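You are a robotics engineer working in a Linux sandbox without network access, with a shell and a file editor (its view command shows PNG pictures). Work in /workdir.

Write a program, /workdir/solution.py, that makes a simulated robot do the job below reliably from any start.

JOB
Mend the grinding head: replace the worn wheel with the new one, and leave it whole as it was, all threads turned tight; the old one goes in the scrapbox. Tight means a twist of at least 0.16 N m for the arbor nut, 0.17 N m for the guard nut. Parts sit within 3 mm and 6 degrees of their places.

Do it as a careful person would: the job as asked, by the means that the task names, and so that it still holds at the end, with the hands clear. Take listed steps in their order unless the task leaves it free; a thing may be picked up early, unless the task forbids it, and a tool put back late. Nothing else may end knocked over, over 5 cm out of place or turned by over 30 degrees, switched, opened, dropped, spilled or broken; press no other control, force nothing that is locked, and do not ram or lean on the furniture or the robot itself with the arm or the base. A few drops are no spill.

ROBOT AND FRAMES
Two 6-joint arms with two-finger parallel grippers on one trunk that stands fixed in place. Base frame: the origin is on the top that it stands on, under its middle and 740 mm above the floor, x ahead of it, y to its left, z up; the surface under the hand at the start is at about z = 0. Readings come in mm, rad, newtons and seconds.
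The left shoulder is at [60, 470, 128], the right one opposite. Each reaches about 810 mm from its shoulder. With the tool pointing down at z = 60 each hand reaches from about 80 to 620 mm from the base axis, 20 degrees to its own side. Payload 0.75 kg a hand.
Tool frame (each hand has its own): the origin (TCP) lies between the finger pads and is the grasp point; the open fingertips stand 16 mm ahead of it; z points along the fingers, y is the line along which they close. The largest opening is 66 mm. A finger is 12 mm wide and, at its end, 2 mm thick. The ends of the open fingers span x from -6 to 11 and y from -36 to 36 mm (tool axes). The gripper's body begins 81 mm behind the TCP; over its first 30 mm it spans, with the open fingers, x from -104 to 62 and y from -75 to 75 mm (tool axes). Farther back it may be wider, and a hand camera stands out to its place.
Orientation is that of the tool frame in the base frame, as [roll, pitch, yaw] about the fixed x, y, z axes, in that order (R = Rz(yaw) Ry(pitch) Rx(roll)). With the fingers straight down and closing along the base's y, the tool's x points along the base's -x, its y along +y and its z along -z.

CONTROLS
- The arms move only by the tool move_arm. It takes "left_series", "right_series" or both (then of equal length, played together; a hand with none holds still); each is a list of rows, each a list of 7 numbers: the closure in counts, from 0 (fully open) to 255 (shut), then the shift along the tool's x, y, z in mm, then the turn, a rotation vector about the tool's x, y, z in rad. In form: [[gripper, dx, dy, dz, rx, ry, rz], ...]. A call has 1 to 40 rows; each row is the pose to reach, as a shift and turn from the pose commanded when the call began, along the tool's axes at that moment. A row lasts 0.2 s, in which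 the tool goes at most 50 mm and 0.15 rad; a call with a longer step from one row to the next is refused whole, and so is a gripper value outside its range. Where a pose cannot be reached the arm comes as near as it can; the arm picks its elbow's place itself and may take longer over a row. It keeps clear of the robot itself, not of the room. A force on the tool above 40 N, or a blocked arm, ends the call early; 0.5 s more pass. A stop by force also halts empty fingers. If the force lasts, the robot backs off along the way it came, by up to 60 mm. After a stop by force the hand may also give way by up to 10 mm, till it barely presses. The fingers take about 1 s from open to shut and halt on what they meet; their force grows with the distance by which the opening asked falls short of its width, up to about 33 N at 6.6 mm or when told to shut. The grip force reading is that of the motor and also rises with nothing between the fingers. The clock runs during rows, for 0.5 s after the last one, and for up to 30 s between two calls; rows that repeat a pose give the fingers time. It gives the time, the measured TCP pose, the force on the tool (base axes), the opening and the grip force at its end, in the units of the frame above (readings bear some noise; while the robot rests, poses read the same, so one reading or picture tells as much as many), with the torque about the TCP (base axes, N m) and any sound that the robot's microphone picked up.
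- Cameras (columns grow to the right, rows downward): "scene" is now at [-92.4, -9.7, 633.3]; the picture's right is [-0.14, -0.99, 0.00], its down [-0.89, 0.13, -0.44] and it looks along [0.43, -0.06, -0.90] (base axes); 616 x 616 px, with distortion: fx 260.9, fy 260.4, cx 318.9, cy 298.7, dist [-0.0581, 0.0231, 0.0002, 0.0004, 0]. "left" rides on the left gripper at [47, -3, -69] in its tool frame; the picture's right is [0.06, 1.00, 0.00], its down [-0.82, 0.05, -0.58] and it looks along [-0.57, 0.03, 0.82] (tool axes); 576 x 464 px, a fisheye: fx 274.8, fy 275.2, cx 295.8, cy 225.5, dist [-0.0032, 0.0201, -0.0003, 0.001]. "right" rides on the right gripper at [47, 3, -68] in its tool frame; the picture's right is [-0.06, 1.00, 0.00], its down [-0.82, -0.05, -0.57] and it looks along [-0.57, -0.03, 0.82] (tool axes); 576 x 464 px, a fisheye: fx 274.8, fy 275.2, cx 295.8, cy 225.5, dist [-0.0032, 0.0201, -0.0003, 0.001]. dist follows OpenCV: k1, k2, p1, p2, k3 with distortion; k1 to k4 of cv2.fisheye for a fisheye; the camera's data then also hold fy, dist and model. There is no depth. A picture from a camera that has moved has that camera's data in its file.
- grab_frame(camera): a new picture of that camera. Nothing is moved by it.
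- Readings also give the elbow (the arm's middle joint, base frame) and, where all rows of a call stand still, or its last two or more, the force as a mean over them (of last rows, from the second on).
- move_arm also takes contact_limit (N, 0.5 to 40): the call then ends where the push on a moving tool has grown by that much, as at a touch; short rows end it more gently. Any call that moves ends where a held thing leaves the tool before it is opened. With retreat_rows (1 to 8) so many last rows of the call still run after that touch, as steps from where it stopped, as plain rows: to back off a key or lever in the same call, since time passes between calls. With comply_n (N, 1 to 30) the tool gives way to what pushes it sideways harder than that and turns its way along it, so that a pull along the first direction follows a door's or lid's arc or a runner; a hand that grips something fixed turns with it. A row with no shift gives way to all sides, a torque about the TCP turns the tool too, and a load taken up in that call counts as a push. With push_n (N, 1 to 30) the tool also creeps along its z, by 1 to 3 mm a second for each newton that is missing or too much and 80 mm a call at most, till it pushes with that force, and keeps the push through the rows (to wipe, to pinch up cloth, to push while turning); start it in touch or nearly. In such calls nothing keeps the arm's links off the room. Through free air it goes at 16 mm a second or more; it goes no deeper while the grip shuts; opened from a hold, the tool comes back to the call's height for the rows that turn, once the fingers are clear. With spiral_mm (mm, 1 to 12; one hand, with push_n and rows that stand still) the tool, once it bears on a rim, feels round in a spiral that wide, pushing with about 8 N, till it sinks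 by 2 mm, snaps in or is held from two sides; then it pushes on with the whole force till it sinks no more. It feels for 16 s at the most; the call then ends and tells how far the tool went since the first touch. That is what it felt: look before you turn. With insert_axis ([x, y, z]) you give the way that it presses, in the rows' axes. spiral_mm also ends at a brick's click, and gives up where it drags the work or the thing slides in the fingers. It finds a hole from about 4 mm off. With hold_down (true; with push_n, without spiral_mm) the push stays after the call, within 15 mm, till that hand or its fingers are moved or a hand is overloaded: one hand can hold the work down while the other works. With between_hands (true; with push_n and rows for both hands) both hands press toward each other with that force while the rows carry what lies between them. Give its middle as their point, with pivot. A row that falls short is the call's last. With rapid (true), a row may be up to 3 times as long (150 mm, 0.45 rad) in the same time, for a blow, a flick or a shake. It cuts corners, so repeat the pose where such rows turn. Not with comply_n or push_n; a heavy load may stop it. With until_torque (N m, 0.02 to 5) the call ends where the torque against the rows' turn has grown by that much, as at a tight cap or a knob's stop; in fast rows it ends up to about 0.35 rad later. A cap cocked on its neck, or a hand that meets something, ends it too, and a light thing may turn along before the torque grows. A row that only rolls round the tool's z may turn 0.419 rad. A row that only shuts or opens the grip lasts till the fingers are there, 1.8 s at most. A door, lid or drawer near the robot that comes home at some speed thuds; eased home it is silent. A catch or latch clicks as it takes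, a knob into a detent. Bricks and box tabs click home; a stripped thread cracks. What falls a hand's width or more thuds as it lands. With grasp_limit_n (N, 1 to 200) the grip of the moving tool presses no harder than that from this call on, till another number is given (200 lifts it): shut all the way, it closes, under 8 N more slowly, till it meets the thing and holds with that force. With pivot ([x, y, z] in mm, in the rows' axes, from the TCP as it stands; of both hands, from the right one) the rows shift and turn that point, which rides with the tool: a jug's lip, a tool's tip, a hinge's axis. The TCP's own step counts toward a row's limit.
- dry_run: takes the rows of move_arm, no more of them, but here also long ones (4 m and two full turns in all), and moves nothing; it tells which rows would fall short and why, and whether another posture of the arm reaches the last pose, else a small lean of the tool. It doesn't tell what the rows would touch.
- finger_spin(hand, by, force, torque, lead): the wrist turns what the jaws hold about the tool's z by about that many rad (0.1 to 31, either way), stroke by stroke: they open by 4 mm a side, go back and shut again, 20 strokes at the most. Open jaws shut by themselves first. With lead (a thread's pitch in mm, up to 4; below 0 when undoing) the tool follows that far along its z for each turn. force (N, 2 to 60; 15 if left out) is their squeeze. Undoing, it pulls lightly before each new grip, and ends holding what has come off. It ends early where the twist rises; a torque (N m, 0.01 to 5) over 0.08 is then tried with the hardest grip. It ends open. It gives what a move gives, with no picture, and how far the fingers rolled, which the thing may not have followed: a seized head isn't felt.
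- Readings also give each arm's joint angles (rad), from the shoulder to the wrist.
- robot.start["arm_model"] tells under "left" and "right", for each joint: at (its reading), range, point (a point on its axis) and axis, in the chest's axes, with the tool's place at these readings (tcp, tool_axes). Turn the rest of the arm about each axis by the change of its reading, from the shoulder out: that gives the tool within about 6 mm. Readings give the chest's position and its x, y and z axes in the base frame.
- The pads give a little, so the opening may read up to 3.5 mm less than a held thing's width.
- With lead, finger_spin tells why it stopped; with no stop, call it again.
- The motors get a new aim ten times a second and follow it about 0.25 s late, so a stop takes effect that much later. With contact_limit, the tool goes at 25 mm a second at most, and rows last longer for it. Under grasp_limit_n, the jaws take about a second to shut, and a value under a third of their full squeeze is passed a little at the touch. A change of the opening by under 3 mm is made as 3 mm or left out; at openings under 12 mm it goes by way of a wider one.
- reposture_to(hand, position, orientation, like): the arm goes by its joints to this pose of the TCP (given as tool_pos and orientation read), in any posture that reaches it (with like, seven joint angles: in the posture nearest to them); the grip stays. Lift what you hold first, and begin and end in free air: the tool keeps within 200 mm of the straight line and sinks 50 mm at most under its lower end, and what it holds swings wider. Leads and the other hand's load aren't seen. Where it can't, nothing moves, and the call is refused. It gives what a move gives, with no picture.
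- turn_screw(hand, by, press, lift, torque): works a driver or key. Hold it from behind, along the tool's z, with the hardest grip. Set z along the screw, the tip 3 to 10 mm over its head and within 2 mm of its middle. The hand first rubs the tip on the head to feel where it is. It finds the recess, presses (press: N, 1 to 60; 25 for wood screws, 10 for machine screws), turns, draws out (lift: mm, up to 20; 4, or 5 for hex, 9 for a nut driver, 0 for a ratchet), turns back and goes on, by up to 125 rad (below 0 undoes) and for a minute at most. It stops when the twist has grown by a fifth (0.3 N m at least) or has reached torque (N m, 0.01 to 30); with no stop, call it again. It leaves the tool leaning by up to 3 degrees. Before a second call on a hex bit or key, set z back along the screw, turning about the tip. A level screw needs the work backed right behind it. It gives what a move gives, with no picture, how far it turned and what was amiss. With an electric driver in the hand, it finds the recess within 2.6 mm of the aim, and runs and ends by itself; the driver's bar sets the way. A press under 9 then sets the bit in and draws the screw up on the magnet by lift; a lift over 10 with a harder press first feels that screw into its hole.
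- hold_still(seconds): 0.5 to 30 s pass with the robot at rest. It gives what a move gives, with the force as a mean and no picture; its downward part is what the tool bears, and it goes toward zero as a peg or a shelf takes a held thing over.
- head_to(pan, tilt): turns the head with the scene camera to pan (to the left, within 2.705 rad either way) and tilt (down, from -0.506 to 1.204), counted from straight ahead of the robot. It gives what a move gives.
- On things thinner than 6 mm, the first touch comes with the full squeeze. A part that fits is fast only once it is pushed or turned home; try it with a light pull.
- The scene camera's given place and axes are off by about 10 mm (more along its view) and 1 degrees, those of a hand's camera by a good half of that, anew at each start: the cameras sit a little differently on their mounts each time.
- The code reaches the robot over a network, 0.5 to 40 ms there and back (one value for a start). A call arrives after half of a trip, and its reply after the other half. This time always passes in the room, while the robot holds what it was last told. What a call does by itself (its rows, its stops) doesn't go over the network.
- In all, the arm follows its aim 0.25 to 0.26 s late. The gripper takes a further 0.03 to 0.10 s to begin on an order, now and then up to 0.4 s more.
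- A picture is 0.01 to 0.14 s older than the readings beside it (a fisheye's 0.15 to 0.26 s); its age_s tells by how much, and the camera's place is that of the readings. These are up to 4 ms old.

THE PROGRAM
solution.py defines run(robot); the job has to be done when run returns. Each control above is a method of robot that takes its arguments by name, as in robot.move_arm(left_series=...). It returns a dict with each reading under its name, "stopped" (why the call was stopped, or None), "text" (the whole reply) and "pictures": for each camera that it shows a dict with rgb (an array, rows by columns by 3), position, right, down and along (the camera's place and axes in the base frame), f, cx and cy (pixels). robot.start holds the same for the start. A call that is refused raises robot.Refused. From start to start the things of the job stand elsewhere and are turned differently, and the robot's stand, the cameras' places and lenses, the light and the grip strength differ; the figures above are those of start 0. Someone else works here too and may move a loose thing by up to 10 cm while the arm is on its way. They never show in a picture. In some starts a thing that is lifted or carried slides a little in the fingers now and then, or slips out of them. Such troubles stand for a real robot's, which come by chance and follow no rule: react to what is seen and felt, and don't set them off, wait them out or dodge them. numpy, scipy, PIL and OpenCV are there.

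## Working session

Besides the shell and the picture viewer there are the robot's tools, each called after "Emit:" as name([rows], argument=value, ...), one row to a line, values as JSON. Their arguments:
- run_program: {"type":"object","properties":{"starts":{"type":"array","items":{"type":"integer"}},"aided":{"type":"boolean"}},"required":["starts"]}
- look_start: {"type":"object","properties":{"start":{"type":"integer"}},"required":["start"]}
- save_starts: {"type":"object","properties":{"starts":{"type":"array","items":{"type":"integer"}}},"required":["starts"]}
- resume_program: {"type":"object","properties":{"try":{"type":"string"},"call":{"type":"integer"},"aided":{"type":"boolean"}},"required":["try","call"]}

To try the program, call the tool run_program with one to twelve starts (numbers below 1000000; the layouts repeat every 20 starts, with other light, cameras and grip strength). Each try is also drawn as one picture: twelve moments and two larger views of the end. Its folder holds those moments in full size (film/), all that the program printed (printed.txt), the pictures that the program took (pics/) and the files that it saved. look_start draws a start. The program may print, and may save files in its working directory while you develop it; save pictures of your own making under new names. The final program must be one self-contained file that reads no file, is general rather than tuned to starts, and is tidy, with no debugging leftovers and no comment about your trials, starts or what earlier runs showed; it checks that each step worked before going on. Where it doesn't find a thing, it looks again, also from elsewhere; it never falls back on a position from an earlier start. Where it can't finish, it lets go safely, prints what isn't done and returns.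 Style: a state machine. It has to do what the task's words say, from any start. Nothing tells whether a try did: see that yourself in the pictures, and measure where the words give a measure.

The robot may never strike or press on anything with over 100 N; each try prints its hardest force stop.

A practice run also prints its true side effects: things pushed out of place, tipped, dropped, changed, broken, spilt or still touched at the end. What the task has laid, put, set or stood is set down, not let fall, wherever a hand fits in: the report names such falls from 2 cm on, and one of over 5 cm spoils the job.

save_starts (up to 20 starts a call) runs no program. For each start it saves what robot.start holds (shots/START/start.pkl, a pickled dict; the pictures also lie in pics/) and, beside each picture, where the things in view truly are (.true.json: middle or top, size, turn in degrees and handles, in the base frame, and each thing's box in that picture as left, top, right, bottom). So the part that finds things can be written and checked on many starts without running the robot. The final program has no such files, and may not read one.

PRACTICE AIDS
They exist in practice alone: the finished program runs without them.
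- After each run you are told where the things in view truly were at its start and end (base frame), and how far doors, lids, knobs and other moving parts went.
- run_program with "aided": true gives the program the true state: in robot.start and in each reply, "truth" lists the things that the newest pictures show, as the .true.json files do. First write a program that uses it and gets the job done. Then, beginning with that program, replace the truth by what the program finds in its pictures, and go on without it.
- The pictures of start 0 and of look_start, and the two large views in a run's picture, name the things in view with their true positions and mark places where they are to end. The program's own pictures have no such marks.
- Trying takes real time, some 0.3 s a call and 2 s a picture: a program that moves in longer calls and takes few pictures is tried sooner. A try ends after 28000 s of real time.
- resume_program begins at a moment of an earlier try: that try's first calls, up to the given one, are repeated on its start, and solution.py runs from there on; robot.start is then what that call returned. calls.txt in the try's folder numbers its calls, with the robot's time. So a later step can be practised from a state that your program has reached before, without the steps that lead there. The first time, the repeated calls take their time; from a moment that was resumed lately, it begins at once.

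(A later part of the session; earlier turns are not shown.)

```bash
cd /workdir; ls; ls runs | tail -15; grep PROBE runs/030_*/log.txt | cut -c1-260
```

```text
__pycache__
dev
pics
runs
shots
solution.py
src
src_012b
src_019
src_024
src_026b
src_029
start0
view
029_start116
029_start118
029_start119
030_start23
030_start24
030_start25
030_start26
030_start27
030_start30
030_start31
030_start32
030_start33
030_start35
030_start36
030_start37
runs/030_start23/log.txt: PROBE arnu free[-0.01, -0.02, 0.0] 0.08:0 0.12:0 0.16:0 0.23:0 0.26:0 0.35:0
runs/030_start23/log.txt: PROBE rigunu free[0.03, 0.01, 0.01] 0.31:0 0.32:1 0.30:1 0.26:1 0.25:1 0.22:1 0.21:1 0.22:1 0.15:1 0.15:2 0.10:2 0.13:2
runs/030_start23/log.txt: PROBE legunu free[0.05, 0.05, -0.01] 0.15:0 0.14:0 0.09:0 0.16:0 0.16:0 0.20:0 0.27:0 0.31:0 0.36:0
runs/030_start24/log.txt: PROBE arnu free[0.03, 0.02, 0.0] 0.14:0 0.23:0 0.21:0 0.16:0 0.15:0 0.00:0 0.16:0 0.23:0 0.29:0 0.31:0 0.39:0
runs/030_start24/log.txt: PROBE rigunu free[0.01, -0.02, -0.01] 0.16:0 0.12:0 0.24:0 0.26:0 0.25:0 0.30:0 0.35:1
runs/030_start24/log.txt: PROBE legunu free[0.04, 0.0, 0.03] 0.11:0 0.29:0 0.29:0 0.40:0
runs/030_start25/log.txt: PROBE arnu free[-0.01, 0.01, 0.01] 0.34:0
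runs/030_start25/log.txt: PROBE rigunu free[0.02, 0.01, 0.02] 0.23:0 0.27:1 0.33:1 0.38:1
runs/030_start25/log.txt: PROBE legunu free[0.02, 0.02, 0.03] 0.14:0 0.06:0 0.09:0 0.11:0 0.16:0 0.25:0 0.24:1 0.35:1
runs/030_start26/log.txt: PROBE arnu free[0.0, -0.04, 0.01] 0.15:0 0.21:0 0.25:0 0.29:0 0.31:0 0.39:0
runs/030_start26/log.txt: PROBE rigunu free[0.02, 0.03, 0.01] 0.31:0 0.34:0
runs/030_start26/log.txt: PROBE legunu free[0.02, 0.02, 0.0] 0.21:0 0.25:0 0.23:0 0.24:0 0.09:0 0.09:0 0.12:0 0.16:0 0.22:0 0.27:0 0.24:0 0.26:0
runs/030_start30/log.txt: PROBE arnu free[0.03, 0.05, 0.04] 0.11:0 0.10:0 0.14:0 0.16:0 0.22:0 0.26:0 0.33:0 0.38:0
runs/030_start30/log.txt: PROBE rigunu free[0.01, 0.02, 0.02] 0.26:0 0.27:0 0.26:0 0.27:0 0.22:1 0.20:1 0.20:1 0.19:1 0.15:1 0.15:1 0.08:1 0.18:1
runs/030_start30/log.txt: PROBE legunu free[0.01, -0.01, 0.01] 0.22:0 0.24:0 0.34:1
runs/030_start31/log.txt: PROBE arnu free[0.01, -0.01, 0.01] 0.36:0
runs/030_start31/log.txt: PROBE rigunu free[0.01, 0.01, 0.0] 0.30:0 0.41:1
runs/030_start31/log.txt: PROBE legunu free[0.03, 0.03, 0.06] 0.06:-1 0.13:-1 0.19:0 0.20:0 0.24:0 0.34:0
runs/030_start32/log.txt: PROBE arnu free[0.03, -0.01, 0.04] 0.11:nan 0.20:nan 0.20:nan 0.23:nan 0.31:nan 0.39:nan
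runs/030_start32/log.txt: PROBE rigunu free[0.02, 0.0, 0.02] 0.27:nan 0.34:nan
runs/030_start32/log.txt: PROBE legunu free[0.01, 0.02, 0.01] 0.26:nan 0.21:nan 0.22:nan 0.07:nan 0.07:nan 0.09:nan 0.14:nan 0.19:nan 0.23:nan 0.23:nan 0.28:nan 0.27:nan
runs/030_start33/log.txt: PROBE arnu free[0.01, -0.02, 0.02] 0.15:0 0.12:0 0.16:0 0.21:0 0.31:0 0.39:0
runs/030_start33/log.txt: PROBE rigunu free[0.02, -0.01, -0.02] 0.28:0 0.30:0 0.25:0 0.22:0 0.25:0 0.26:1 0.22:1 0.18:1 0.20:1 0.15:1 0.14:1 0.13:1
runs/030_start33/log.txt: PROBE legunu free[0.02, 0.02, 0.01] 0.21:0 0.29:0 0.30:0 0.35:0
runs/030_start35/log.txt: PROBE arnu free[0.01, 0.02, -0.01] 0.24:0 0.26:0 0.16:0 0.21:0 0.18:0 0.06:0 0.17:0 0.23:0 0.27:0 0.35:1
runs/030_start35/log.txt: PROBE rigunu free[0.03, 0.02, 0.0] 0.30:1 0.41:1
runs/030_start35/log.txt: PROBE legunu free[-0.01, -0.02, 0.0] 0.26:0 0.27:1 0.22:1 0.22:1 0.20:1 0.14:1 0.02:1 0.08:1 0.13:1 0.18:1 0.23:1 0.24:1
runs/030_start36/log.txt: PROBE arnu free[0.01, 0.04, 0.05] 0.19:0 0.05:0 0.11:0 0.13:0 0.22:0 0.26:0 0.29:0 0.35:0
runs/030_start36/log.txt: PROBE rigunu free[0.02, 0.01, -0.01] 0.33:0 0.29:1 0.32:1 0.31:1 0.27:1 0.27:1 0.26:2 0.22:2 0.22:2 0.19:2 0.18:2 0.11:2
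runs/030_start36/log.txt: PROBE legunu free[-0.01, 0.0, 0.02] 0.24:0 0.19:0 0.19:0 0.16:0 0.12:0 0.15:0 0.05:0 0.15:0 0.24:0 0.22:0 0.26:0 0.31:1
runs/030_start37/log.txt: PROBE arnu free[-0.02, 0.02, 0.02] 0.25:0 0.48:0
runs/030_start37/log.txt: PROBE rigunu free[0.02, 0.03, 0.03] 0.21:0 0.18:1 0.14:1 0.15:1 0.14:1 0.15:1 0.23:1 0.24:1 0.32:1 0.35:1
runs/030_start37/log.txt: PROBE legunu free[0.02, 0.03, 0.0] 0.23:0 0.29:0 0.32:0 0.34:1
```

```bash
cd /workdir; cat dev/x10.py; diff -r src src_029; wc -l src/*.py
```

```text
# tightness probe: true turn of a finished nut against the twist that is read
def true_yaw(job, arm, nut):
    job.cell.link.picture(arm.side); g = [t for t in job.cell.truth0 if t['name'] == 'wheel guard'][0]['centre']
    c = [t for t in LAST['truth'] or [] if t['name'] == nut.name.replace('left ', '').replace('right ', '') and abs(t['centre'][1] - g[1] - nut.seat[1, 3]) < 10]
    return c[0]['yaw'] if c else np.nan
def probe(job, nut):
    arm = job.able(nut, nut.over_seat())[0]; job.straddle(arm, nut, -2.0); y0 = true_yaw(job, arm, nut); free = []
    for _ in range(3): arm.roll(0.04); free.append(arm.read('torque')[2])
    job.close_on(arm, nut); out = []
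    for _ in range(12):
        arm.roll(0.025); M = arm.read('torque')[2]; out.append(f'{abs(M):.2f}:{(y0 - true_yaw(job, arm, nut) + 180) % 360 - 180:.0f}')
        if abs(M) > 0.33: break
    print(f' PROBE {short(nut)} free{free}', *out)
    arm.grip(nut.width + 9); arm.lift(nut.top + 8); nut.pose = nut.seat
_mount = Job.mount
def mount(self, piece):
    _mount(self, piece)
    if piece is self.cell.arbor_nut: probe(self, piece)
    if STATE[0] == 'left guard nut tightened again': probe(self, self.cell.right_nut); probe(self, self.cell.left_nut)
Job.mount = mount
diff -r src/f_job.py src_029/f_job.py
38c38
<         self.troubles = (Trouble, robot.Refused, ValueError, cv2.error)
---
>         self.troubles = (Trouble, robot.Refused, np.linalg.LinAlgError)
  118 src/a_geom.py
  211 src/b_parts.py
  262 src/c_vision.py
  283 src/d_arm.py
  417 src/e_cell.py
  499 src/f_job.py
 1790 total
```

```bash
cd /workdir; cat src/a_geom.py src/b_parts.py
```

```text
"""Changes the wheel of the grinding head.

All work is done in the frame of the head: origin on the bench under the arbor, y along the guard, z up (mm).
The hand cameras fit edge models of the parts; that tells where the parts are and corrects the arms' readings.
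"""
from itertools import product

import cv2
import numpy as np
from scipy.linalg import block_diag
from scipy.spatial import cKDTree
from scipy.spatial.transform import Rotation

# ---------------------------------------------------------------- geometry

DOWN = np.diag([-1.0, 1.0, -1.0])
UP = np.array([0.0, 0.0, 1.0])


class Trouble(Exception):
    """A step did not work."""


def rot(vector):
    return cv2.Rodrigues(np.asarray(vector, float))[0]


def rotvec(matrix):
    return Rotation.from_matrix(matrix).as_rotvec()


def pose(rotation, position):
    out = np.eye(4)
    out[:3, :3], out[:3, 3] = rotation, position
    return out


def at(x, y, z, yaw=0.0):
    return pose(rot([0, 0, yaw]), [x, y, z])


def spun(frame, angle):
    return pose(rot([0, 0, angle]) @ frame[:3, :3], frame[:3, 3])


def twist(x):
    return pose(rot(x[3:6]), x[:3])


def untwist(frame):
    return np.r_[frame[:3, 3], rotvec(frame[:3, :3])]


def inv(frame):
    return pose(frame[:3, :3].T, -frame[:3, :3].T @ frame[:3, 3])


def apply(frame, points):
    return np.asarray(points, float) @ frame[:3, :3].T + frame[:3, 3]


def shifted(frame, x=0.0, y=0.0, z=0.0):
    return pose(frame[:3, :3], frame[:3, 3] + [x, y, z])


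def tipped(yaw, lean):
    return rot([0, 0, yaw]) @ rot([0, lean, 0])


def hand_down(position, yaw, lean=0.0):
    return pose(tipped(yaw, lean) @ DOWN, position)


def backed(tool, way):
    return tool @ at(0, 0, -way)


def heading(frame):
    """Turn about the vertical of a part or tool whose y axis is level."""
    return np.arctan2(-frame[0, 1], frame[1, 1])


def tilt(frame):
    """How far a part is tipped over about its y axis."""
    return np.arctan2(-frame[2, 0], frame[2, 2])


def is_upright(frame):
    return frame[2, 2] > np.cos(0.2)


def is_level(frame):
    """Whether a part stands upright or upside down."""
    return abs(frame[2, 2]) > np.cos(0.2)


def wrap(angle):
    return (angle + np.pi) % (2 * np.pi) - np.pi


def norm(vectors):
    return np.sqrt(np.einsum('...i,...i', vectors, vectors))


def difference(target, frame):
    return np.r_[target[:3, 3] - frame[:3, 3], rotvec(target[:3, :3] @ frame[:3, :3].T)]


def distance(one, other):
    """Between two poses, with a turn counted as the way of a point 55 mm from its axis."""
    return norm(difference(one, other) * [1, 1, 1, 55, 55, 55])


def apart(one, other):
    """Distance along the bench."""
    return norm(one[:2, 3] - other[:2, 3])


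# ---------------------------------------------------------------- shapes of the parts

COLOURS = {'wood': (150, 112, 62), 'lit wood': (188, 140, 78), 'green': (98, 115, 92), 'orange': (190, 68, 24),
           'black': (42, 40, 38), 'steel': (128, 120, 102), 'bright steel': (170, 165, 150), 'brass': (170, 125, 20),
           'worn': (70, 60, 52), 'pink': (215, 130, 130), 'blue': (55, 100, 140), 'red': (120, 24, 20),
           'hole': (40, 32, 25), 'paper': (215, 210, 195), 'unknown': (0, 0, 0)}
MATERIALS = list(COLOURS)
LOG_COLOURS = np.log(np.array(list(COLOURS.values())) + 8.0)
WOOD, UNKNOWN = MATERIALS.index('wood'), MATERIALS.index('unknown')


class Block:
    def __init__(self, material, low, high):
        self.material, self.low, self.high = MATERIALS.index(material), np.array(low, float), np.array(high, float)

    def span(self, origin, rays):
        a, b = (self.low - origin) / rays, (self.high - origin) / rays
        return np.minimum(a, b).max(1), np.maximum(a, b).min(1)

    def outline(self, eye):
        points, tangents = [], []
        flat = self.high[2] - self.low[2] < 0.5
        for axis in range(3 - flat):
            length = self.high[axis] - self.low[axis]
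            count = int(np.clip(length / 3.7 + 0.13, 2, 40))
            for first in (self.low, self.high):
                for second in (self.low, self.high):
                    line = np.tile(first, (count, 1))
                    line[:, (axis + 2) % 3] = second[(axis + 2) % 3]
                    line[:, axis] = self.low[axis] + length * (np.arange(count) + 0.5) / count
                    if not flat or line[0, 2] == self.high[2]:
                        points.append(line)
                        tangents.append(np.tile(np.eye(3)[axis], (count, 1)))
        return np.vstack(points), np.vstack(tangents)

    def cloud(self):
        ticks = [np.linspace(low, high, int((high - low) / 8) + 2) for low, high in zip(self.low, self.high)]
        points = np.stack(np.meshgrid(*ticks), -1).reshape(-1, 3)
        return points[((points == self.low) | (points == self.high)).any(1)]


class Round:
    """An upright cylinder, or a cone where the top has a radius of its own."""

    def __init__(self, material, radius, bottom, top, x=0.0, y=0.0, top_radius=None):
        self.material, self.radius, self.bottom, self.top = MATERIALS.index(material), radius, bottom, top
        self.middle = np.array([x, y], float)
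        self.slope = 0.0 if top_radius is None else (top_radius - radius) / (top - bottom)
        self.low, self.high = np.r_[self.middle - radius, bottom], np.r_[self.middle + radius, top]

    def radius_at(self, z):
        return self.radius + self.slope * (z - self.bottom)

    def span(self, origin, rays):
        low, high = (self.bottom - origin[2]) / rays[:, 2], (self.top - origin[2]) / rays[:, 2]
        offset, radius, growth = origin[:2] - self.middle, self.radius_at(origin[2]), self.slope * rays[:, 2]
        a = rays[:, 0] ** 2 + rays[:, 1] ** 2 - growth ** 2
        b = rays[:, :2] @ offset - radius * growth
        root = np.sqrt(b * b - a * (offset @ offset - radius ** 2))
        enter = np.where((a > 0) | (growth > 0), (-b - root) / a, -np.inf)
        leave = np.where((a > 0) | (growth < 0), (-b + root) / a, np.inf)
        return np.maximum(np.minimum(low, high), enter), np.minimum(np.maximum(low, high), leave)

    def surface(self, angle, z):
        angle, z = np.broadcast_arrays(angle, z)
        radius = self.radius_at(z)
        return np.c_[self.middle[0] + radius * np.cos(angle), self.middle[1] + radius * np.sin(angle), z]

    def outline(self, eye):
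        points, tangents = [], []
        angles = np.linspace(0, 2 * np.pi, int(np.clip(self.radius * 3.3 + 0.137, 12, 60)), endpoint=False)
        for z in (self.top, self.bottom)[:1 + (self.top - self.bottom > 0.5)]:
            points.append(self.surface(angles, z))
            tangents.append(np.c_[-np.sin(angles), np.cos(angles), 0 * angles])
        count = int((self.top - self.bottom) / 2.3 + 0.137)
        if count:
            heights = self.bottom + (self.top - self.bottom) * (np.arange(count) + 0.5) / count
            offset = eye[:2] - self.middle
            aside = np.arccos(np.clip(self.radius_at(eye[2]) / (norm(offset) + 1e-6), -1, 1))
            for angle in np.arctan2(offset[1], offset[0]) + np.array([-aside, aside]):
                points.append(self.surface(angle, heights))
                tangents.append(np.tile([self.slope * np.cos(angle), self.slope * np.sin(angle), 1], (count, 1)))
        return np.vstack(points), np.vstack(tangents)

    def cloud(self):
        angles, heights = np.meshgrid(np.linspace(0, 2 * np.pi, int(self.radius) + 5),
                                      np.linspace(self.bottom, self.top, int((self.top - self.bottom) / 8) + 2))
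        rim = self.surface(angles.ravel(), heights.ravel())
        return np.vstack([rim, [[*self.middle, z] for z in heights[:, 0]]])


def timber(low, high):
    """A wooden block; it stands out from the bench only by its brighter top."""
    return [Block('wood', low, high), Block('lit wood', [*low[:2], high[2]], [*high[:2], high[2] + 0.01])]


POST_Y = 74.0
STUD_TOP = 127.0
SPINDLE_TOP = 90.0
PLATE_TOP = 13.7
BOARD_TOP = 10.0
REST_ON_BOARD = at(40, 0, BOARD_TOP)
GUARD_ON_REST = at(-1, 0, 64)
BOX_FLOOR = 4.0
THREAD_TURNS = 6.2
NUT_TILTS = (0.985, np.pi / 2, 2.45)
DISC_TILTS = (0.4, 1.1, np.pi / 2)

HEAD = [Block('green', [-54.3, -99, 0], [54.3, 99, PLATE_TOP]), Round('green', 36, PLATE_TOP, 34, top_radius=32),
        Block('unknown', [-54.5, -48, 0], [-53.3, 48, 12.7]), Block('unknown', [30, -9, 15], [52, 9, 32]),
        Round('steel', 18, 39, 45), Round('steel', 8, 45, 72), Round('steel', 5, 72, SPINDLE_TOP),
        *[Round('bright steel', 4.5, PLATE_TOP, 15.4, x, y) for x in (-43.2, 43.2) for y in (-88.2, 88.2)],
        *[Round('steel', 8.9, PLATE_TOP, 105, 0, y) for y in (-POST_Y, POST_Y)],
        *[Round('unknown', 3, 105, STUD_TOP, 0, y) for y in (-POST_Y, POST_Y)]]
GUARD = [Block('orange', [-15.9, -90, 0], [15.9, 90, 5]), Round('orange', 41.8, -2.8, 0),
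         Round('black', 6.7, 5, 16), Round('black', 12.7, 16, 28), Round('black', 12.7, 28, 30.3, top_radius=10.8),
         Block('unknown', [0, -42, -60], [12, -38, -3]), Block('unknown', [0, 38, -60], [12, 42, -3]),
         Block('unknown', [12, -40, -60], [30, -28, -3]), Block('unknown', [12, 28, -60], [30, 40, -3]),
         Block('unknown', [28, -30, -60], [42, 30, -3])]
GUARD_NUT = [Round('black', 8.3, 0, 5.9), Round('black', 12.2, 5.9, 16.3),
             *[Round('black', 3.7, z, z + 0.01) for z in (-0.01, 16.3)]]
ARBOR_NUT = [Round('brass', 10, 0, 7.5), Round('brass', 14.7, 7.5, 17.5),
             *[Round('brass', 5.8, z, z + 0.01) for z in (-0.01, 17.5)]]
FLANGE = [Round('steel', 18, 0, 9.99), Round('bright steel', 18, 9.99, 10), Round('bright steel', 8.8, 10, 10.01)]
WORN_WHEEL = [Round('worn', 27.5, 0, 19.9), Round('worn', 19.5, 19.9, 19.95), Round('worn', 8.6, 19.95, 19.96)]
NEW_WHEEL = [Round('pink', 28, 0, 19.5), Round('blue', 19.3, 19.5, 19.55), Round('hole', 8.5, 19.55, 19.6)]
SCRAPBOX = [Block('red', [-59, -59, 0], [59, 59, BOX_FLOOR]),
            *[Block('red', [x - 1.5, -59, 0], [x + 1.5, 59, 34]) for x in (-57.5, 57.5)],
            *[Block('red', [-59, y - 1.5, 0], [59, y + 1.5, 34]) for y in (-57.5, 57.5)],
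            *[Round('unknown', 4.5, 0, 35, x, y) for x in (-56, 56) for y in (-56, 56)],
            *[Block('unknown', [x - 0.2, -45, 0], [x + 0.2, 45, 30]) for x in (-59.2, 59.2)],
            *[Block('unknown', [-45, y - 0.2, 0], [45, y + 0.2, 30]) for y in (-59.2, 59.2)]]
BOARD = [*timber([-110, -115, 0], [110, 115, BOARD_TOP]),
         *[Round('unknown', 2.5, BOARD_TOP, 18, -76, y) for y in (26, 76)]]
REST = timber([-26, -66, 0], [-19, 66, 20]) + timber([-18, -66, 0], [18, -50, 64]) + timber([-18, 50, 0], [18, 66, 64])
LEAFLET = [Block('paper', [0, -210, 0], [1, 210, 297])]
LEAFLET_LEAN = twist([0, 0, 0, 0, 0.47, 0])
TRUNK = [Round('unknown', 38, 0, 40), *[Round('unknown', 28, z, z + 60, -0.145 * (z + 30)) for z in range(40, 400, 60)]]


class Part:
    """A thing with its shape and its pose: in the head's frame, or in the tool's frame of the arm that holds it."""

    def __init__(self, name, solids, place=None):
        self.name, self.solids, self.pose = name, solids, place
        self.holder, self.seated, self.lost, self.round = None, False, False, False
        self.cloud = np.vstack([solid.cloud() for solid in solids])
        self.top = self.cloud[:, 2].max()

    def places_on_pin(self):
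        return []

    def is_on_pin(self, place):
        return any(norm((place - other)[:3, 3]) < 5.5 for other in self.places_on_pin()) and is_upright(place)

    def lies_loose(self, place):
        """Whether it is a round piece off its pin, which may lie in any way."""
        return self.round and not self.is_on_pin(place)

    def move_to(self, place):
        self.pose, self.seated, self.lost = self.tidied(place), self.is_on_pin(place), False

    def tidied(self, place):
        """The same lie, with the y axis level if the part is round."""
        axis = place[:3, 2]
        if not self.round:
            return place
        if is_upright(place):
            return at(*place[:3, 3], heading(place))
        lean = np.pi if is_level(place) else np.arccos(axis[2])
        return pose(tipped(np.arctan2(axis[1], axis[0]), lean), place[:3, 3])


class Piece(Part):
    """A part that the hands take.

    level: its height on the head. pin: the top of the pin that it slides over. width: what the fingers close on.
    waist, grip: the heights over its origin of the middle of that, and of the grasp point. pitch: that of its thread.
    """

    def __init__(self, name, solids, y, level, pin, width, waist, grip, pitch=0.0):
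        super().__init__(name, solids, at(0, y, level))
        self.seat, self.pin, self.width, self.waist, self.grip, self.pitch = self.pose, pin, width, waist, grip, pitch
        self.seated, self.round, self.gripped = True, solids is not GUARD, None

    def places_on_pin(self):
        return [shifted(self.seat, z=z) for z in np.arange(0, self.pin - self.seat[2, 3], 4.0)]

    def over_seat(self):
        return shifted(self.seat, z=self.pin + 4 - self.seat[2, 3])

    def landing(self):
        """Where it comes to rest when it is slid over its pin: a nut does so on the start of its thread."""
        return shifted(self.seat, z=THREAD_TURNS * self.pitch)

    def middle(self, place):
        return apply(place, self.waist * UP)

    def bottom(self, place):
        return apply(place, self.cloud)[:, 2].min()

    def laid(self, rotation, spot):
        """Its pose when it lies on that spot, turned so."""
        place = pose(rotation, spot - rotation @ UP * self.waist)
        return shifted(place, z=spot[2] - self.bottom(place))

    def postures(self, count):
        """The ways in which it may come to lie after a fall; the tipped ones in so many directions."""
        level = [tipped(0, 0), tipped(0, np.pi)][:1 + bool(self.pitch)]
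        return level + [tipped(yaw, lean) for yaw in np.arange(count) * 2 * np.pi / count
                        for lean in (NUT_TILTS if self.pitch else DISC_TILTS)]
```

```bash
cd /workdir; cat src/c_vision.py
```

```text
# ---------------------------------------------------------------- pictures

FINGER_EDGES = np.array([[[6.2, 0, 16], [-0.8, 0, 16]], [[-3.1, 0.35, 11.75], [-25.5, 6.6, -50.2]],
                         [[9.05, 3.45, 12.45], [16.8, 20.4, -26.25]], [[9.95, 6.5, -43.1], [16.15, 7.35, -49.7]],
                         [[12.7, 7.6, -55.55], [5.2, 7.35, -55.6]], [[-18.85, 7.75, -62.2], [-18.95, 7.75, -68.5]]])
FINGER_EDGE_POINTS = (6, 30, 20, 8, 8, 8)
FINGER_EDGE_SIDES = (1, 1, -1, 1, 1, 1)
FINGER_OUTLINE = np.array([[8.5, 0, 16], [-1.7, 0, 16], [-26, 6.6, -51], [-26, 7, -57], [-19, 7.7, -62], [-19, 8, -72],
                           [0, 20, -85], [18, 28, -72], [18, 28, -59], [25, 28, -52], [24, 28, -44], [18.5, 24, -35]])
HUE_FIRST = np.eye(3) - 0.2
FAINT = 0.5


class View:
    """One picture, with its lens and the camera's pose as the robot reads it."""

    def __init__(self, picture):
        self.image = cv2.GaussianBlur(picture['rgb'].astype(np.float32), (0, 0), 0.8)
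        self.focal = np.array([picture['f'], picture['fy']])
        self.centre = np.array([picture['cx'], picture['cy']])
        self.dist, self.fisheye = np.array(picture['dist']), picture['model'] == 'fisheye'
        axes = np.array([picture['right'], picture['down'], picture['along']]).T
        self.read_pose = pose(Rotation.from_matrix(axes).as_matrix(), picture['position'])
        self.camera = self.read_pose
        self.free = np.zeros(self.image.shape[:2], np.uint8)
        self.free[4:-4, 4:-4] = 1

    def stretch(self, r):
        k, r2 = self.dist, r * r
        return 1 + r2 * (k[0] + r2 * (k[1] + (r2 * (k[2] + r2 * k[3]) if self.fisheye else 0)))

    def project(self, points):
        side = norm(points[..., :2]) + 1e-9
        angle = np.arctan2(side, points[..., 2])
        r = angle if self.fisheye else np.tan(np.minimum(angle, 1.2))
        return points[..., :2] * (r * self.stretch(r) / side)[..., None] * self.focal + self.centre

    def rays(self, pixels):
        flat = (np.asarray(pixels, float) - self.centre) / self.focal
        r = seen = norm(flat) + 1e-9
        for _ in range(8):
            r = seen / self.stretch(r)
        angle = r if self.fisheye else np.arctan(r)
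        return np.concatenate([flat * (np.sin(angle) / seen)[..., None], np.cos(angle)[..., None]], -1)

    def on_level(self, pixels, z):
        rays, eye = self.rays(pixels) @ self.camera[:3, :3].T, self.camera[:3, 3]
        return eye + rays * ((z - eye[2]) / np.minimum(rays[..., 2], -1e-3))[..., None]

    def normals(self, points, tangents):
        pixels = self.project(points)
        along = self.project(points + 0.05 * tangents) - pixels
        along /= norm(along)[:, None] + 1e-12
        return pixels, np.c_[-along[:, 1], along[:, 0]]

    def sensitivity(self, points, normals):
        """How far an edge moves across itself, in pixels, for each mm that its point moves."""
        here = self.project(points)
        return np.stack([((self.project(points + step) - here) * normals).sum(1) / 1e-3
                         for step in np.eye(3) * 1e-3], 1)

    def hide_fingers(self, mount, opening):
        self.free[:] = 0
        cv2.circle(self.free, tuple(int(c) for c in self.centre), 280, 1, -1)
        self.free[:4] = self.free[-30:] = self.free[:, :4] = self.free[:, -4:] = 0
        outline = np.linspace(FINGER_OUTLINE, np.roll(FINGER_OUTLINE, -1, 0), 8, axis=1).reshape(-1, 3)
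        for side in (-1, 1):
            pixels = self.project(apply(inv(mount), (outline + [0, opening / 2, 0]) * [1, side, 1]))
            cv2.fillPoly(self.free, [pixels.round().astype(np.int32)], 0)
            cv2.polylines(self.free, [pixels.round().astype(np.int32)], True, 0, 7)

    def is_free(self, pixels):
        return sample(self.free, pixels[None], cv2.INTER_NEAREST)[0] > 0

    def find_edges(self, pixels, normals, steps, reach):
        """Offset across each edge to the best change of colour like steps (zero: any change), and how good it is."""
        offsets = np.arange(-reach - 3, reach + 4)
        profile = sample(self.image, pixels[:, None] + offsets[None, :, None] * normals[:, None])
        slope = norm(profile[:, 4:-2] - profile[:, 2:-4])
        shade = np.log(profile + 8) @ HUE_FIRST
        change = (shade[:, 5:-1] + shade[:, 6:] - shade[:, :-6] - shade[:, 1:-5]) / 2
        score = np.where(steps.any(1)[:, None], likeness(change, steps[:, None]), 1) * np.clip(slope / 15, 0, 1)
        score[:, 1:-1] *= (slope[:, 1:-1] >= slope[:, :-2]) & (slope[:, 1:-1] >= slope[:, 2:])
        score[:, [0, -1]] = 0
        best = np.clip(np.argmax(score * np.exp(-0.5 * (offsets[3:-3] / reach) ** 2), 1), 1, 2 * reach - 1)
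        before, top, after = (slope[np.arange(len(best)), best + i] for i in (-1, 0, 1))
        fine = np.clip(0.5 * (before - after) / np.minimum(before - 2 * top + after, -1e-9), -1, 1)
        return best - reach + fine, score[np.arange(len(best)), best]


def sample(image, pixels, mode=cv2.INTER_LINEAR):
    return cv2.remap(image, pixels.astype(np.float32), None, mode, borderMode=cv2.BORDER_REPLICATE)


def likeness(change, steps):
    """How well each change of shade agrees with the expected step of colour, from 0 to 1."""
    wanted = steps @ HUE_FIRST
    size = norm(wanted) + 1e-9
    along = (change * wanted).sum(-1) / size
    return np.clip(along / size / 0.6, 0, 1) * np.clip((along / (norm(change) + 1e-6) - 0.3) / 0.5, 0, 1)


def same_hue(one, other):
    change = one - other
    return norm(change - change.mean(-1, keepdims=True)) < 0.3


def robust_step(jacobian, offsets, scores, reach, state, stiffness):
    """The change of state that brings the edges onto those found, held by the prior's stiffness; and its spread."""
    step = np.zeros(len(state))
    for scale in np.maximum(reach / np.array([1, 2, 4, 6, 6]), 0.7):
        weights = scores / (1 + ((offsets - jacobian @ step) / scale) ** 2) ** 2 / max(1, scale) ** 2
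        spread = np.linalg.inv(jacobian.T @ (jacobian * weights[:, None]) + stiffness)
        step = spread @ (jacobian.T @ (weights * offsets) - stiffness @ state)
    return step, spread


def fit_mount(view, given, opening):
    """The camera's true pose in the tool's frame, from the edges of the open fingers; and the share that fits."""
    lines = [(np.linspace(*edge + [0, opening / 2, 0], count) * [1, side, 1],
              np.tile((edge[1] - edge[0]) * [1, side, 1] * side * inward, (count, 1)) / norm(edge[1] - edge[0]))
             for side in (-1, 1) for edge, count, inward in zip(FINGER_EDGES, FINGER_EDGE_POINTS, FINGER_EDGE_SIDES)]
    points, tangents = (np.vstack(column) for column in zip(*lines))
    local = apply(inv(given), points)
    _, normals = view.normals(local, tangents @ given[:3, :3])
    shade = np.log(cv2.GaussianBlur(view.image.mean(2), (0, 0), 2.5) + 10)
    gradient = np.dstack([cv2.Sobel(shade, -1, 1, 0), cv2.Sobel(shade, -1, 0, 1)])
    shifts = np.mgrid[-13:13.1:1, -13:13.1:1, -24:24.1:2].reshape(3, -1).T
    contrast = (sample(gradient, view.project(local[None, ::2] - shifts[:, None])) * normals[::2]).sum(2)
    state = np.r_[shifts[np.clip(contrast, -1, 0.8).mean(1).argmax()], 0, 0, 0]
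    stiffness = np.diag(np.array([8, 8, 15, 0.012, 0.012, 0.012]) ** -2.0)
    for reach in (7, 5, 4, 3, 3):
        mount = given @ twist(state)
        local = apply(inv(mount), points)
        pixels, normals = view.normals(local, tangents @ mount[:3, :3])
        offsets, scores = view.find_edges(pixels, normals, np.full((len(points), 3), 0.7), reach)
        inside = view.is_free(pixels) & (norm(pixels - view.centre) < 282)
        moves = view.sensitivity(local, normals)
        jacobian = -np.c_[moves, np.cross(local, moves)]
        state = state + robust_step(jacobian, offsets, scores * inside, reach, state, stiffness)[0]
    return given @ twist(state), np.mean(((np.abs(offsets) < 0.7) & (scores > 0.2))[inside])


def cast(parts, frames, rays):
    """Material and distance of what each ray meets first; frames are the parts' poses in the frame of the rays."""
    material, depth = np.full(len(rays), WOOD), np.full(len(rays), np.inf)
    with np.errstate(all='ignore'):
        for part, frame in zip(parts, frames):
            origin, local = inv(frame)[:3, 3], rays @ frame[:3, :3]
            for solid in part.solids:
                enter, leave = solid.span(origin, local)
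                nearer = (enter <= leave) & (enter > 0) & (enter < depth)
                material[nearer], depth[nearer] = solid.material, enter[nearer]
    return material, depth


def visible_edges(view, parts, frames, shown, masked=True):
    """Points on the edges of the shown parts that the picture should show, and the colours on their two sides."""
    points, tangents, owner, crease = [], [], [], []
    for index in shown:
        frame = frames[index]
        creased = masked and isinstance(parts[index], Piece)
        fallen = not is_upright(view.camera @ frame)
        for solid in parts[index].solids:
            if solid.material not in (WOOD, UNKNOWN):
                line, along = solid.outline(inv(frame)[:3, 3])
                points.append(apply(frame, line))
                tangents.append(along @ frame[:3, :3].T)
                owner += [index] * len(line)
                crease += list(((line[:, 2] > parts[index].top - 0.2) | fallen) & creased)
    points = np.vstack(points)
    pixels, normals = view.normals(points, np.vstack(tangents))
    inside = view.is_free(pixels) | (not masked)
    points, pixels, normals, owner, crease = (np.asarray(a)[inside] for a in (points, pixels, normals, owner, crease))
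    beside = pixels[:, None] + np.array([-2.5, -0.25, 0.25, 2.5])[None, :, None] * normals[:, None]
    material, depth = (a.reshape(-1, 4) for a in cast(parts, frames, view.rays(beside.reshape(-1, 2))))
    keep = ((material[:, 0] == material[:, 1]) & (material[:, 2] == material[:, 3]) & (material != UNKNOWN).all(1)
            & ((material[:, 1] != material[:, 2]) | crease) & (depth[:, 1:3].min(1) > 0.975 * norm(points) - 1))
    return points[keep], pixels[keep], normals[keep], LOG_COLOURS[material[keep, 1:3]], owner[keep]


def search(view, part, postures, middle, radius):
    """Poses, best first, at which the picture shows edges like the part's: its postures, shifted along the bench."""
    shade = (np.log(view.image + 8) @ HUE_FIRST).astype(np.float32)
    tile = np.mgrid[-30:30:2.5, -30:30:2.5].reshape(2, -1).T
    found = []
    for posture in postures:
        centre = apply(posture, part.cloud).mean(0)
        for corner in np.mgrid[30:shade.shape[1]:60, 30:shade.shape[0]:60].reshape(2, -1).T:
            spots = view.on_level(corner + tile, centre[2])
            spots = spots[norm(spots[:, :2] - middle[:2]) < radius]
            if len(spots) == 0:
                continue
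            place = shifted(posture, *spots.mean(0) - centre)
            edges = visible_edges(view, [part], [inv(view.camera) @ place], [0], masked=False)
            if len(edges[0]) < 8:
                continue
            points, _, normals, sides, _ = (a[::len(a) // 60 + 1] for a in edges)
            steps = sides[:, 1] - sides[:, 0]
            pixels = view.project(np.float32(points + ((spots - spots.mean(0)) @ view.camera[:3, :3])[:, None]))
            before, after = sample(shade, pixels - 2 * normals), sample(shade, pixels + 2 * normals)
            credible = (norm(steps) > FAINT) | (same_hue(before, sides[:, 0]) & same_hue(after, sides[:, 1]))
            free = sample(view.free, pixels, cv2.INTER_NEAREST)
            scores = (likeness(after - before, steps) * credible * free).sum(1)
            scores = scores / (0.7 * free.sum(1) + 0.3 * len(points))
            found.append((scores.max(), shifted(posture, *spots[scores.argmax()] - centre)))
    return [place for score, place in sorted(found, key=lambda item: -item[0]) if score > 0.2]


class Fit:
    """Moves the camera and the loose parts until the edges of the shown parts lie on those in the picture.

    poses gives each part's pose: in the head's frame, or in the camera's for the part named as held.
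    loose gives for each part that may move its spread along and about the head's axes, or its own if it is held.
    """

    def __init__(self, view, poses, shown, loose, camera_spread, reaches, held=None, first_guess=None):
        parts = list(poses)
        movers = list(loose)
        axes = [np.eye(6) if p is held else np.kron(np.eye(2), poses[p][:3, :3]) for p in movers]
        stiffness = block_diag(np.linalg.inv(camera_spread),
                               *[a.T @ np.diag(np.array(loose[p]) ** -2.0) @ a for p, a in zip(movers, axes)])
        state = np.zeros(len(stiffness))
        if first_guess is not None:
            state[:6] = first_guess
        self.found, self.expected = dict.fromkeys(parts, 0), dict.fromkeys(parts, 0)
        spread = np.linalg.inv(stiffness)
        for reach in (*reaches, None):
            self.shift, self.spread = state[:6], spread[:6, :6]
            self.camera = view.camera @ twist(self.shift)
            self.poses = dict(poses)
            self.poses.update({p: poses[p] @ twist(state[6 * i + 6:6 * i + 12]) for i, p in enumerate(movers)})
            frames = [self.poses[p] if p is held else inv(self.camera) @ self.poses[p] for p in parts]
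            points, pixels, normals, sides, owner = visible_edges(view, parts, frames, [parts.index(p) for p in shown])
            if len(points) < 8:
                return
            offsets, scores = view.find_edges(pixels, normals, sides[:, 1] - sides[:, 0], reach or 3)
            if reach is None:
                break
            moves = view.sensitivity(points, normals)
            jacobian = np.zeros((len(points), len(state)))
            jacobian[:, :6] = -np.c_[moves, np.cross(points, moves)]
            if held in poses:
                jacobian[owner == parts.index(held), :6] = 0
            for i, part in enumerate(movers):
                mine, frame = owner == parts.index(part), frames[parts.index(part)]
                local = moves[mine] @ frame[:3, :3]
                jacobian[mine, 6 * i + 6:6 * i + 12] = np.c_[local, np.cross(apply(inv(frame), points[mine]), local)]
            step, spread = robust_step(jacobian, offsets, scores, reach, state, stiffness)
            state = state + step
        good = (np.abs(offsets) < 1.3) & (scores > 0.3)
        for index, part in enumerate(parts):
            self.found[part], self.expected[part] = int(good[owner == index].sum()), int((owner == index).sum())

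    def evidence(self, part):
        return self.found[part] - 0.35 * self.expected[part]

    def share(self, *parts):
        """The share of these parts' edges that were found."""
        return sum(self.found[p] for p in parts) / (sum(self.expected[p] for p in parts) + 8)
```

```bash
cd /workdir; cat src/d_arm.py
```

```text
# ---------------------------------------------------------------- arms

JOINTS = [0, 1, 3, 4, 5, 6]
SAG = np.array([[0, 0, -0.008, 0, 0, 0], [0, -4.7e-5, 0, 0, 0, 0]])
FRICTION = np.array([[0.0017, 0.0052, 0.0065, 0.0015, 0.003, 0.0028], [0, 3.1e-5, 0, 0, 0, 0]])
WRIST_RANGE = 2.75
REACH = 0.991
EASY_REACH = 0.972
ROW_SHIFT, ROW_TURN = 48.0, 0.145
TOUCH = 5.0
BLOCKED = 14.0
FULL_OPENING = 66.0
SHUT = 255
ERROR_SPREAD = np.r_[0.04, 0.02, 0.02, 0.06, 0.04, 0.06, 0.015, 0.015, 12, 12, 3, 0.4, 0.3, 0.5, 0.004, 0.004]
LOCAL_SPREAD = np.array([0.5, 0.5, 0.6, 0.003, 0.003, 0.003])


class Link:
    """The robot's controls, with the newest readings."""

    def __init__(self, robot):
        self.robot, self.readings = robot, robot.start

    def call(self, control, **arguments):
        reply = getattr(self.robot, control)(**arguments)
        if 'left_tool_pos' in reply:
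            self.readings = reply
        return reply

    def picture(self, camera):
        return View(self.call('grab_frame', camera=camera)['pictures'][camera])


class Arm:
    """One arm. A Kalman filter learns from the pictures how its true pose differs from the read one.

    The filter's state: six joint offsets, the flex of shoulder and elbow, the shift of the base, the tool's shift
    and lean, and a remainder that only holds near the last picture.
    """

    def __init__(self, link, side, base):
        self.link, self.side, self.base = link, side, base
        model = link.robot.start['arm_model'][side]
        chest = pose(np.array(link.readings['chest axes']).T, link.readings['chest position'])
        self.zero, self.limits = np.array(model['at'])[JOINTS], np.array(model['range'])[JOINTS]
        self.pivots = apply(chest, np.array(model['point'])[JOINTS])
        self.axes = np.array(model['axis'])[JOINTS] @ chest[:3, :3].T
        self.axes /= norm(self.axes)[:, None]
        self.home = chest @ pose(Rotation.from_matrix(np.array(model['tool_axes']).T).as_matrix(), model['tcp'])
        self.length = norm(self.pivots[2] - self.pivots[1]) + norm(self.pivots[4] - self.pivots[2])
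        self.hand = norm(self.home[:3, 3] - self.pivots[4])
        self.error = np.zeros(22)
        self.error_spread = np.diag(np.r_[ERROR_SPREAD, LOCAL_SPREAD] ** 2)
        self.seen_at = self.joints()
        self.lead, self.push = np.zeros(6), np.zeros(6)
        self.closure, self.mount, self.load, self.corrected = 0, None, None, False

    @property
    def shoulder(self):
        return apply(self.base, self.pivots[1]) + self.error[8:11]

    def read(self, name):
        return self.link.readings[f'{self.side}_{name}']

    def read_pose(self):
        return pose(Rotation.from_euler('xyz', self.read('orientation')).as_matrix(), self.read('tool_pos'))

    def forward(self, joints):
        """The tool's pose in the base frame for these joint readings, and how it moves with each."""
        frame, axes, pivots = np.eye(4), [], []
        for axis, pivot, angle in zip(self.axes, self.pivots, joints - self.zero):
            axes.append(frame[:3, :3] @ axis)
            pivots.append(apply(frame, pivot))
            turn = rot(axis * angle)
            frame = frame @ pose(turn, pivot - turn @ pivot)
        frame = frame @ self.home
        return frame, np.c_[np.cross(axes, frame[:3, 3] - np.array(pivots)), axes].T

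    def joints(self):
        """The joint readings, refined by the finer reading of the tool's pose."""
        joints = np.array(self.read('joint angles'))[JOINTS]
        frame, jacobian = self.forward(joints)
        weights = np.array([0.2, 0.2, 0.2, 0.002, 0.002, 0.002]) ** -2.0
        return joints + np.linalg.solve(jacobian.T @ (jacobian * weights[:, None]) + np.eye(6) / 0.001 ** 2,
                                        jacobian.T @ (weights * difference(self.read_pose(), frame)))

    def truly(self, joints):
        """The tool's true pose in the head's frame, and how it moves with each number of the filter's state."""
        error = self.error
        lever = self.forward(joints)[1][2, 1:3] / 500
        frame, jacobian = self.forward(joints + error[:6] + np.r_[0, error[6:8] * lever, 0, 0, 0])
        frame = self.base @ frame @ twist(np.r_[error[11:16], 0])
        jacobian = np.kron(np.eye(2), self.base[:3, :3]) @ jacobian
        tool = np.kron(np.eye(2), frame[:3, :3])[:, :5]
        frame = pose(rot(error[19:22]) @ frame[:3, :3], frame[:3, 3] + error[8:11] + error[16:19])
        return frame, np.c_[jacobian, jacobian[:, 1:3] * lever, np.eye(6)[:, :3], tool, np.eye(6)]

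    def pose(self):
        return self.truly(self.joints())[0]

    def camera_spread(self):
        """Lets the local remainder fade with the way since the last picture; gives the spread of the camera's pose."""
        joints = self.joints()
        way = norm((joints - self.seen_at) * [1, 1, 1, 1, 1, 0.3])
        kept = np.r_[np.ones(16), np.full(6, 0.97 * np.exp(-way / 0.5))]
        self.seen_at, self.error = joints, self.error * kept
        self.error_spread = self.error_spread * np.outer(kept, kept)
        self.error_spread[16:, 16:] += np.diag(LOCAL_SPREAD ** 2 * (1 - kept[16:] ** 2))
        frame, jacobian = self.truly(joints)
        camera = frame @ self.mount
        carry = np.eye(6)
        carry[:3, 3:] = np.cross(np.eye(3), camera[:3, 3] - frame[:3, 3]).T
        self.seen_through = np.kron(np.eye(2), camera[:3, :3].T) @ carry @ jacobian
        return self.seen_through @ self.error_spread @ self.seen_through.T

    def learn(self, fit):
        before = self.seen_through @ self.error_spread @ self.seen_through.T
        gain = self.error_spread @ self.seen_through.T @ np.linalg.inv(before)
        self.error = self.error + gain @ fit.shift
        self.error_spread = self.error_spread - gain @ (before - fit.spread) @ gain.T
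        for _ in range(3):
            frame, jacobian = self.truly(self.seen_at)
            gain = self.error_spread @ jacobian.T @ np.linalg.inv(jacobian @ self.error_spread @ jacobian.T)
            self.error = self.error + gain @ difference(fit.camera @ inv(self.mount), frame)

    def stretch(self, target):
        """How far the wrist lies from the shoulder at this pose, as a share of the stretched arm."""
        return norm(apply(target, [0, 0, -self.hand]) - self.shoulder) / self.length

    def wrist_joints(self, target):
        """About how far the forearm swings, the wrist bends and the hand rolls at this pose."""
        offset = apply(target, [0, 0, -self.hand]) - self.shoulder
        dip = np.arccos(min(1.0, self.stretch(target))) - np.arcsin(offset[2] / norm(offset))
        forearm = tipped(np.arctan2(offset[1], offset[0]), dip)
        ahead, aside, over = target[:3, 2] @ forearm
        swing, bend = np.arctan2(aside, -over), np.arctan2(np.hypot(aside, over), ahead)
        across = target[:3, 1] @ forearm @ rot([swing, 0, 0]) @ rot([0, bend, 0])
        return swing, bend, np.arctan2(across[2], across[1])

    def bends_to(self, target, leeway=0.0):
        swing, bend, roll = self.wrist_joints(target)
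        return (abs(swing) < 1.8 + 4 * leeway and 0.25 - leeway < bend < 2.05 + leeway
                and abs(roll) < WRIST_RANGE + 2 * leeway)

    def reaches(self, target):
        return self.stretch(target) < REACH and self.bends_to(target)

    def solve(self, target, joints):
        for _ in range(40):
            frame, jacobian = self.truly(joints)
            miss = difference(target, frame)
            if norm(miss[:3]) < 0.01 and norm(miss[3:]) < 1e-4:
                return joints
            step = np.linalg.solve(jacobian[:, :6], miss)
            joints = joints + step * min(1.0, 0.3 / np.abs(step).max())
            joints[2] = max(joints[2], self.limits[2, 0])
        raise Trouble(f'the {self.side} arm does not reach that far')

    def bearing(self, frame):
        return np.arctan2(*(frame[:2, 3] - self.shoulder[:2])[::-1])

    def wrist(self, frame):
        """The roll of the wrist that this pose takes."""
        return wrap(self.bearing(frame) - heading(frame))

    def line(self, start, target, stride):
        """Poses along the straight way, turning the way that the wrist allows."""
        turn = wrap(self.bearing(target) - self.bearing(start)) - self.wrist(target) + self.wrist(start)
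        lean = rotvec(spun(start, turn)[:3, :3].T @ target[:3, :3])
        shift = target[:3, 3] - start[:3, 3]
        count = int(np.ceil(max(norm(shift) / stride, (abs(turn) + norm(lean)) / 0.11, 1)))
        return [pose(spun(start, share * turn)[:3, :3] @ rot(share * lean), start[:3, 3] + share * shift)
                for share in np.arange(1, count + 1) / count]

    def dead_band(self, joints):
        """Middle and half width of the band in which a joint does not follow its aim; both grow with the reach."""
        lever = np.array([1, abs(self.forward(joints)[1][2, 1])])
        return lever @ SAG, lever @ FRICTION

    def send(self, rows, **options):
        """Plays the rows. Gives whether a limit on the torque ended them; any other stop is a trouble."""
        stopped = self.link.call('move_arm', **{f'{self.side}_series': rows}, **options)['stopped'] or ''
        if stopped:
            self.lead, self.push = -self.dead_band(self.joints())[0], np.zeros(6)
        if self.load and ('left the tool' in stopped or self.read('opening') < self.load.width - 6):
            piece, self.load = self.load, None
            piece.holder, piece.pose, piece.lost = None, self.pose() @ piece.pose, True
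            raise Trouble(f'the {piece.name} slipped out of the fingers')
        if stopped and 'torque grew' not in stopped:
            raise Trouble(f'the {self.side} arm was stopped: {stopped}')
        return bool(stopped)

    def note_aim(self, joints, pressing):
        """Keeps book of how far the joints' aims are ahead of them: within their friction, and beyond it."""
        now = self.joints()
        friction = self.dead_band(now)[1]
        self.lead = np.clip(joints - now, -friction, friction)
        self.push = (joints - now - self.lead) * pressing

    def move(self, *targets, stride=22.0, pressing=False):
        """Goes through the targets in straight lines. Each joint's aim leads by its friction, to keep to the way.

        A pressing move keeps up the push that the last one left; any other lets it off.
        """
        joints = self.joints()
        aims = [self.forward(joints + self.dead_band(joints)[0] + self.lead + self.push)[0]]
        lead, push = self.lead, self.push * pressing
        for start, target in zip((self.pose(), *targets), targets):
            for frame in self.line(start, target, stride):
                last, joints = joints, self.solve(frame, joints)
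                sag, friction = self.dead_band(joints)
                lead = np.clip(lead + 10 * (joints - last), -friction, friction)
                step = untwist(inv(aims[-1]) @ self.forward(joints + sag + lead + push)[0])
                count = int(max(norm(step[:3]) / ROW_SHIFT, norm(step[3:]) / ROW_TURN)) + 1
                aims += [aims[-1] @ twist(step * (row + 1) / count) for row in range(count)]
            aims.append(aims[-1])
        for first in range(1, len(aims), 40):
            self.send([[self.closure, *untwist(inv(aims[first - 1]) @ aim).tolist()] for aim in aims[first:first + 40]])
        self.note_aim(joints + lead + push, pressing)

    def settle(self, target, within=0.6, tries=6):
        """Corrects the pose until the tool is at the target."""
        for _ in range(tries):
            if self.miss(target) < within:
                return
            self.move(target, stride=7.0)
        if self.miss(target) > within + 4:
            raise Trouble(f'the {self.side} hand does not get to its place')

    def miss(self, target):
        miss = difference(target, self.pose())
        return max(norm(miss[:2]), 0.6 * abs(miss[2]), 60 * norm(miss[3:]))

    def lift(self, height):
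        self.move(self.raised(self.pose(), height, REACH), stride=6.0)

    def raised(self, frame, height, limit):
        """The pose that much higher, or as high as the arm reaches."""
        while height > 0 and self.stretch(shifted(frame, z=height)) > limit:
            height -= 2
        return shifted(frame, z=max(0, height))

    def lower(self, target, guided=-np.inf):
        """Steps down until the hand bears on something, then eases off. Gives how far over the target that is.

        Below the height guided the hand goes where the pin leads it.
        """
        unloaded = None
        for _ in range(60):
            now = self.pose()
            over = now[2, 3] - target[2, 3]
            if over < -6:
                break
            step = shifted(target, z=over - np.clip(over / 3, 1.5, 5))
            if now[2, 3] < guided:
                step[:2, 3] = now[:2, 3]
            self.move(step, pressing=True)
            force = self.read('contact_force')[2]
            unloaded = min(force, 2.0) if unloaded is None else unloaded
            if force > unloaded + TOUCH:
                break
        self.move(self.pose())
        return self.pose()[2, 3] - target[2, 3]

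    def aim_fingers(self, opening):
        self.closure = SHUT if opening is None else max(0, int(round(SHUT * (1 - opening / FULL_OPENING))))

    def grip(self, opening=None):
        """Opens the fingers to that width, or shuts them; gives the width that they end at."""
        self.aim_fingers(opening)
        self.roll(0.0)
        return self.read('opening')

    def roll(self, angle, sink=0.0, step=0.41, **options):
        """Turns the tool about its own axis while it sinks along it; a positive angle tightens a thread."""
        joints = self.joints()
        frame, jacobian = self.forward(joints)
        aim = joints + self.lead + self.push + np.linalg.solve(jacobian, np.r_[sink * frame[:3, 2], 0, 0, 0])
        shares = [*np.linspace(0, 1, int(abs(angle) / step) + 2), 1]
        stopped = self.send([[self.closure, 0, 0, sink * share, 0, 0, angle * share] for share in shares], **options)
        if not stopped:
            self.note_aim(np.r_[aim[:5], self.joints()[5]], True)
        return stopped
```

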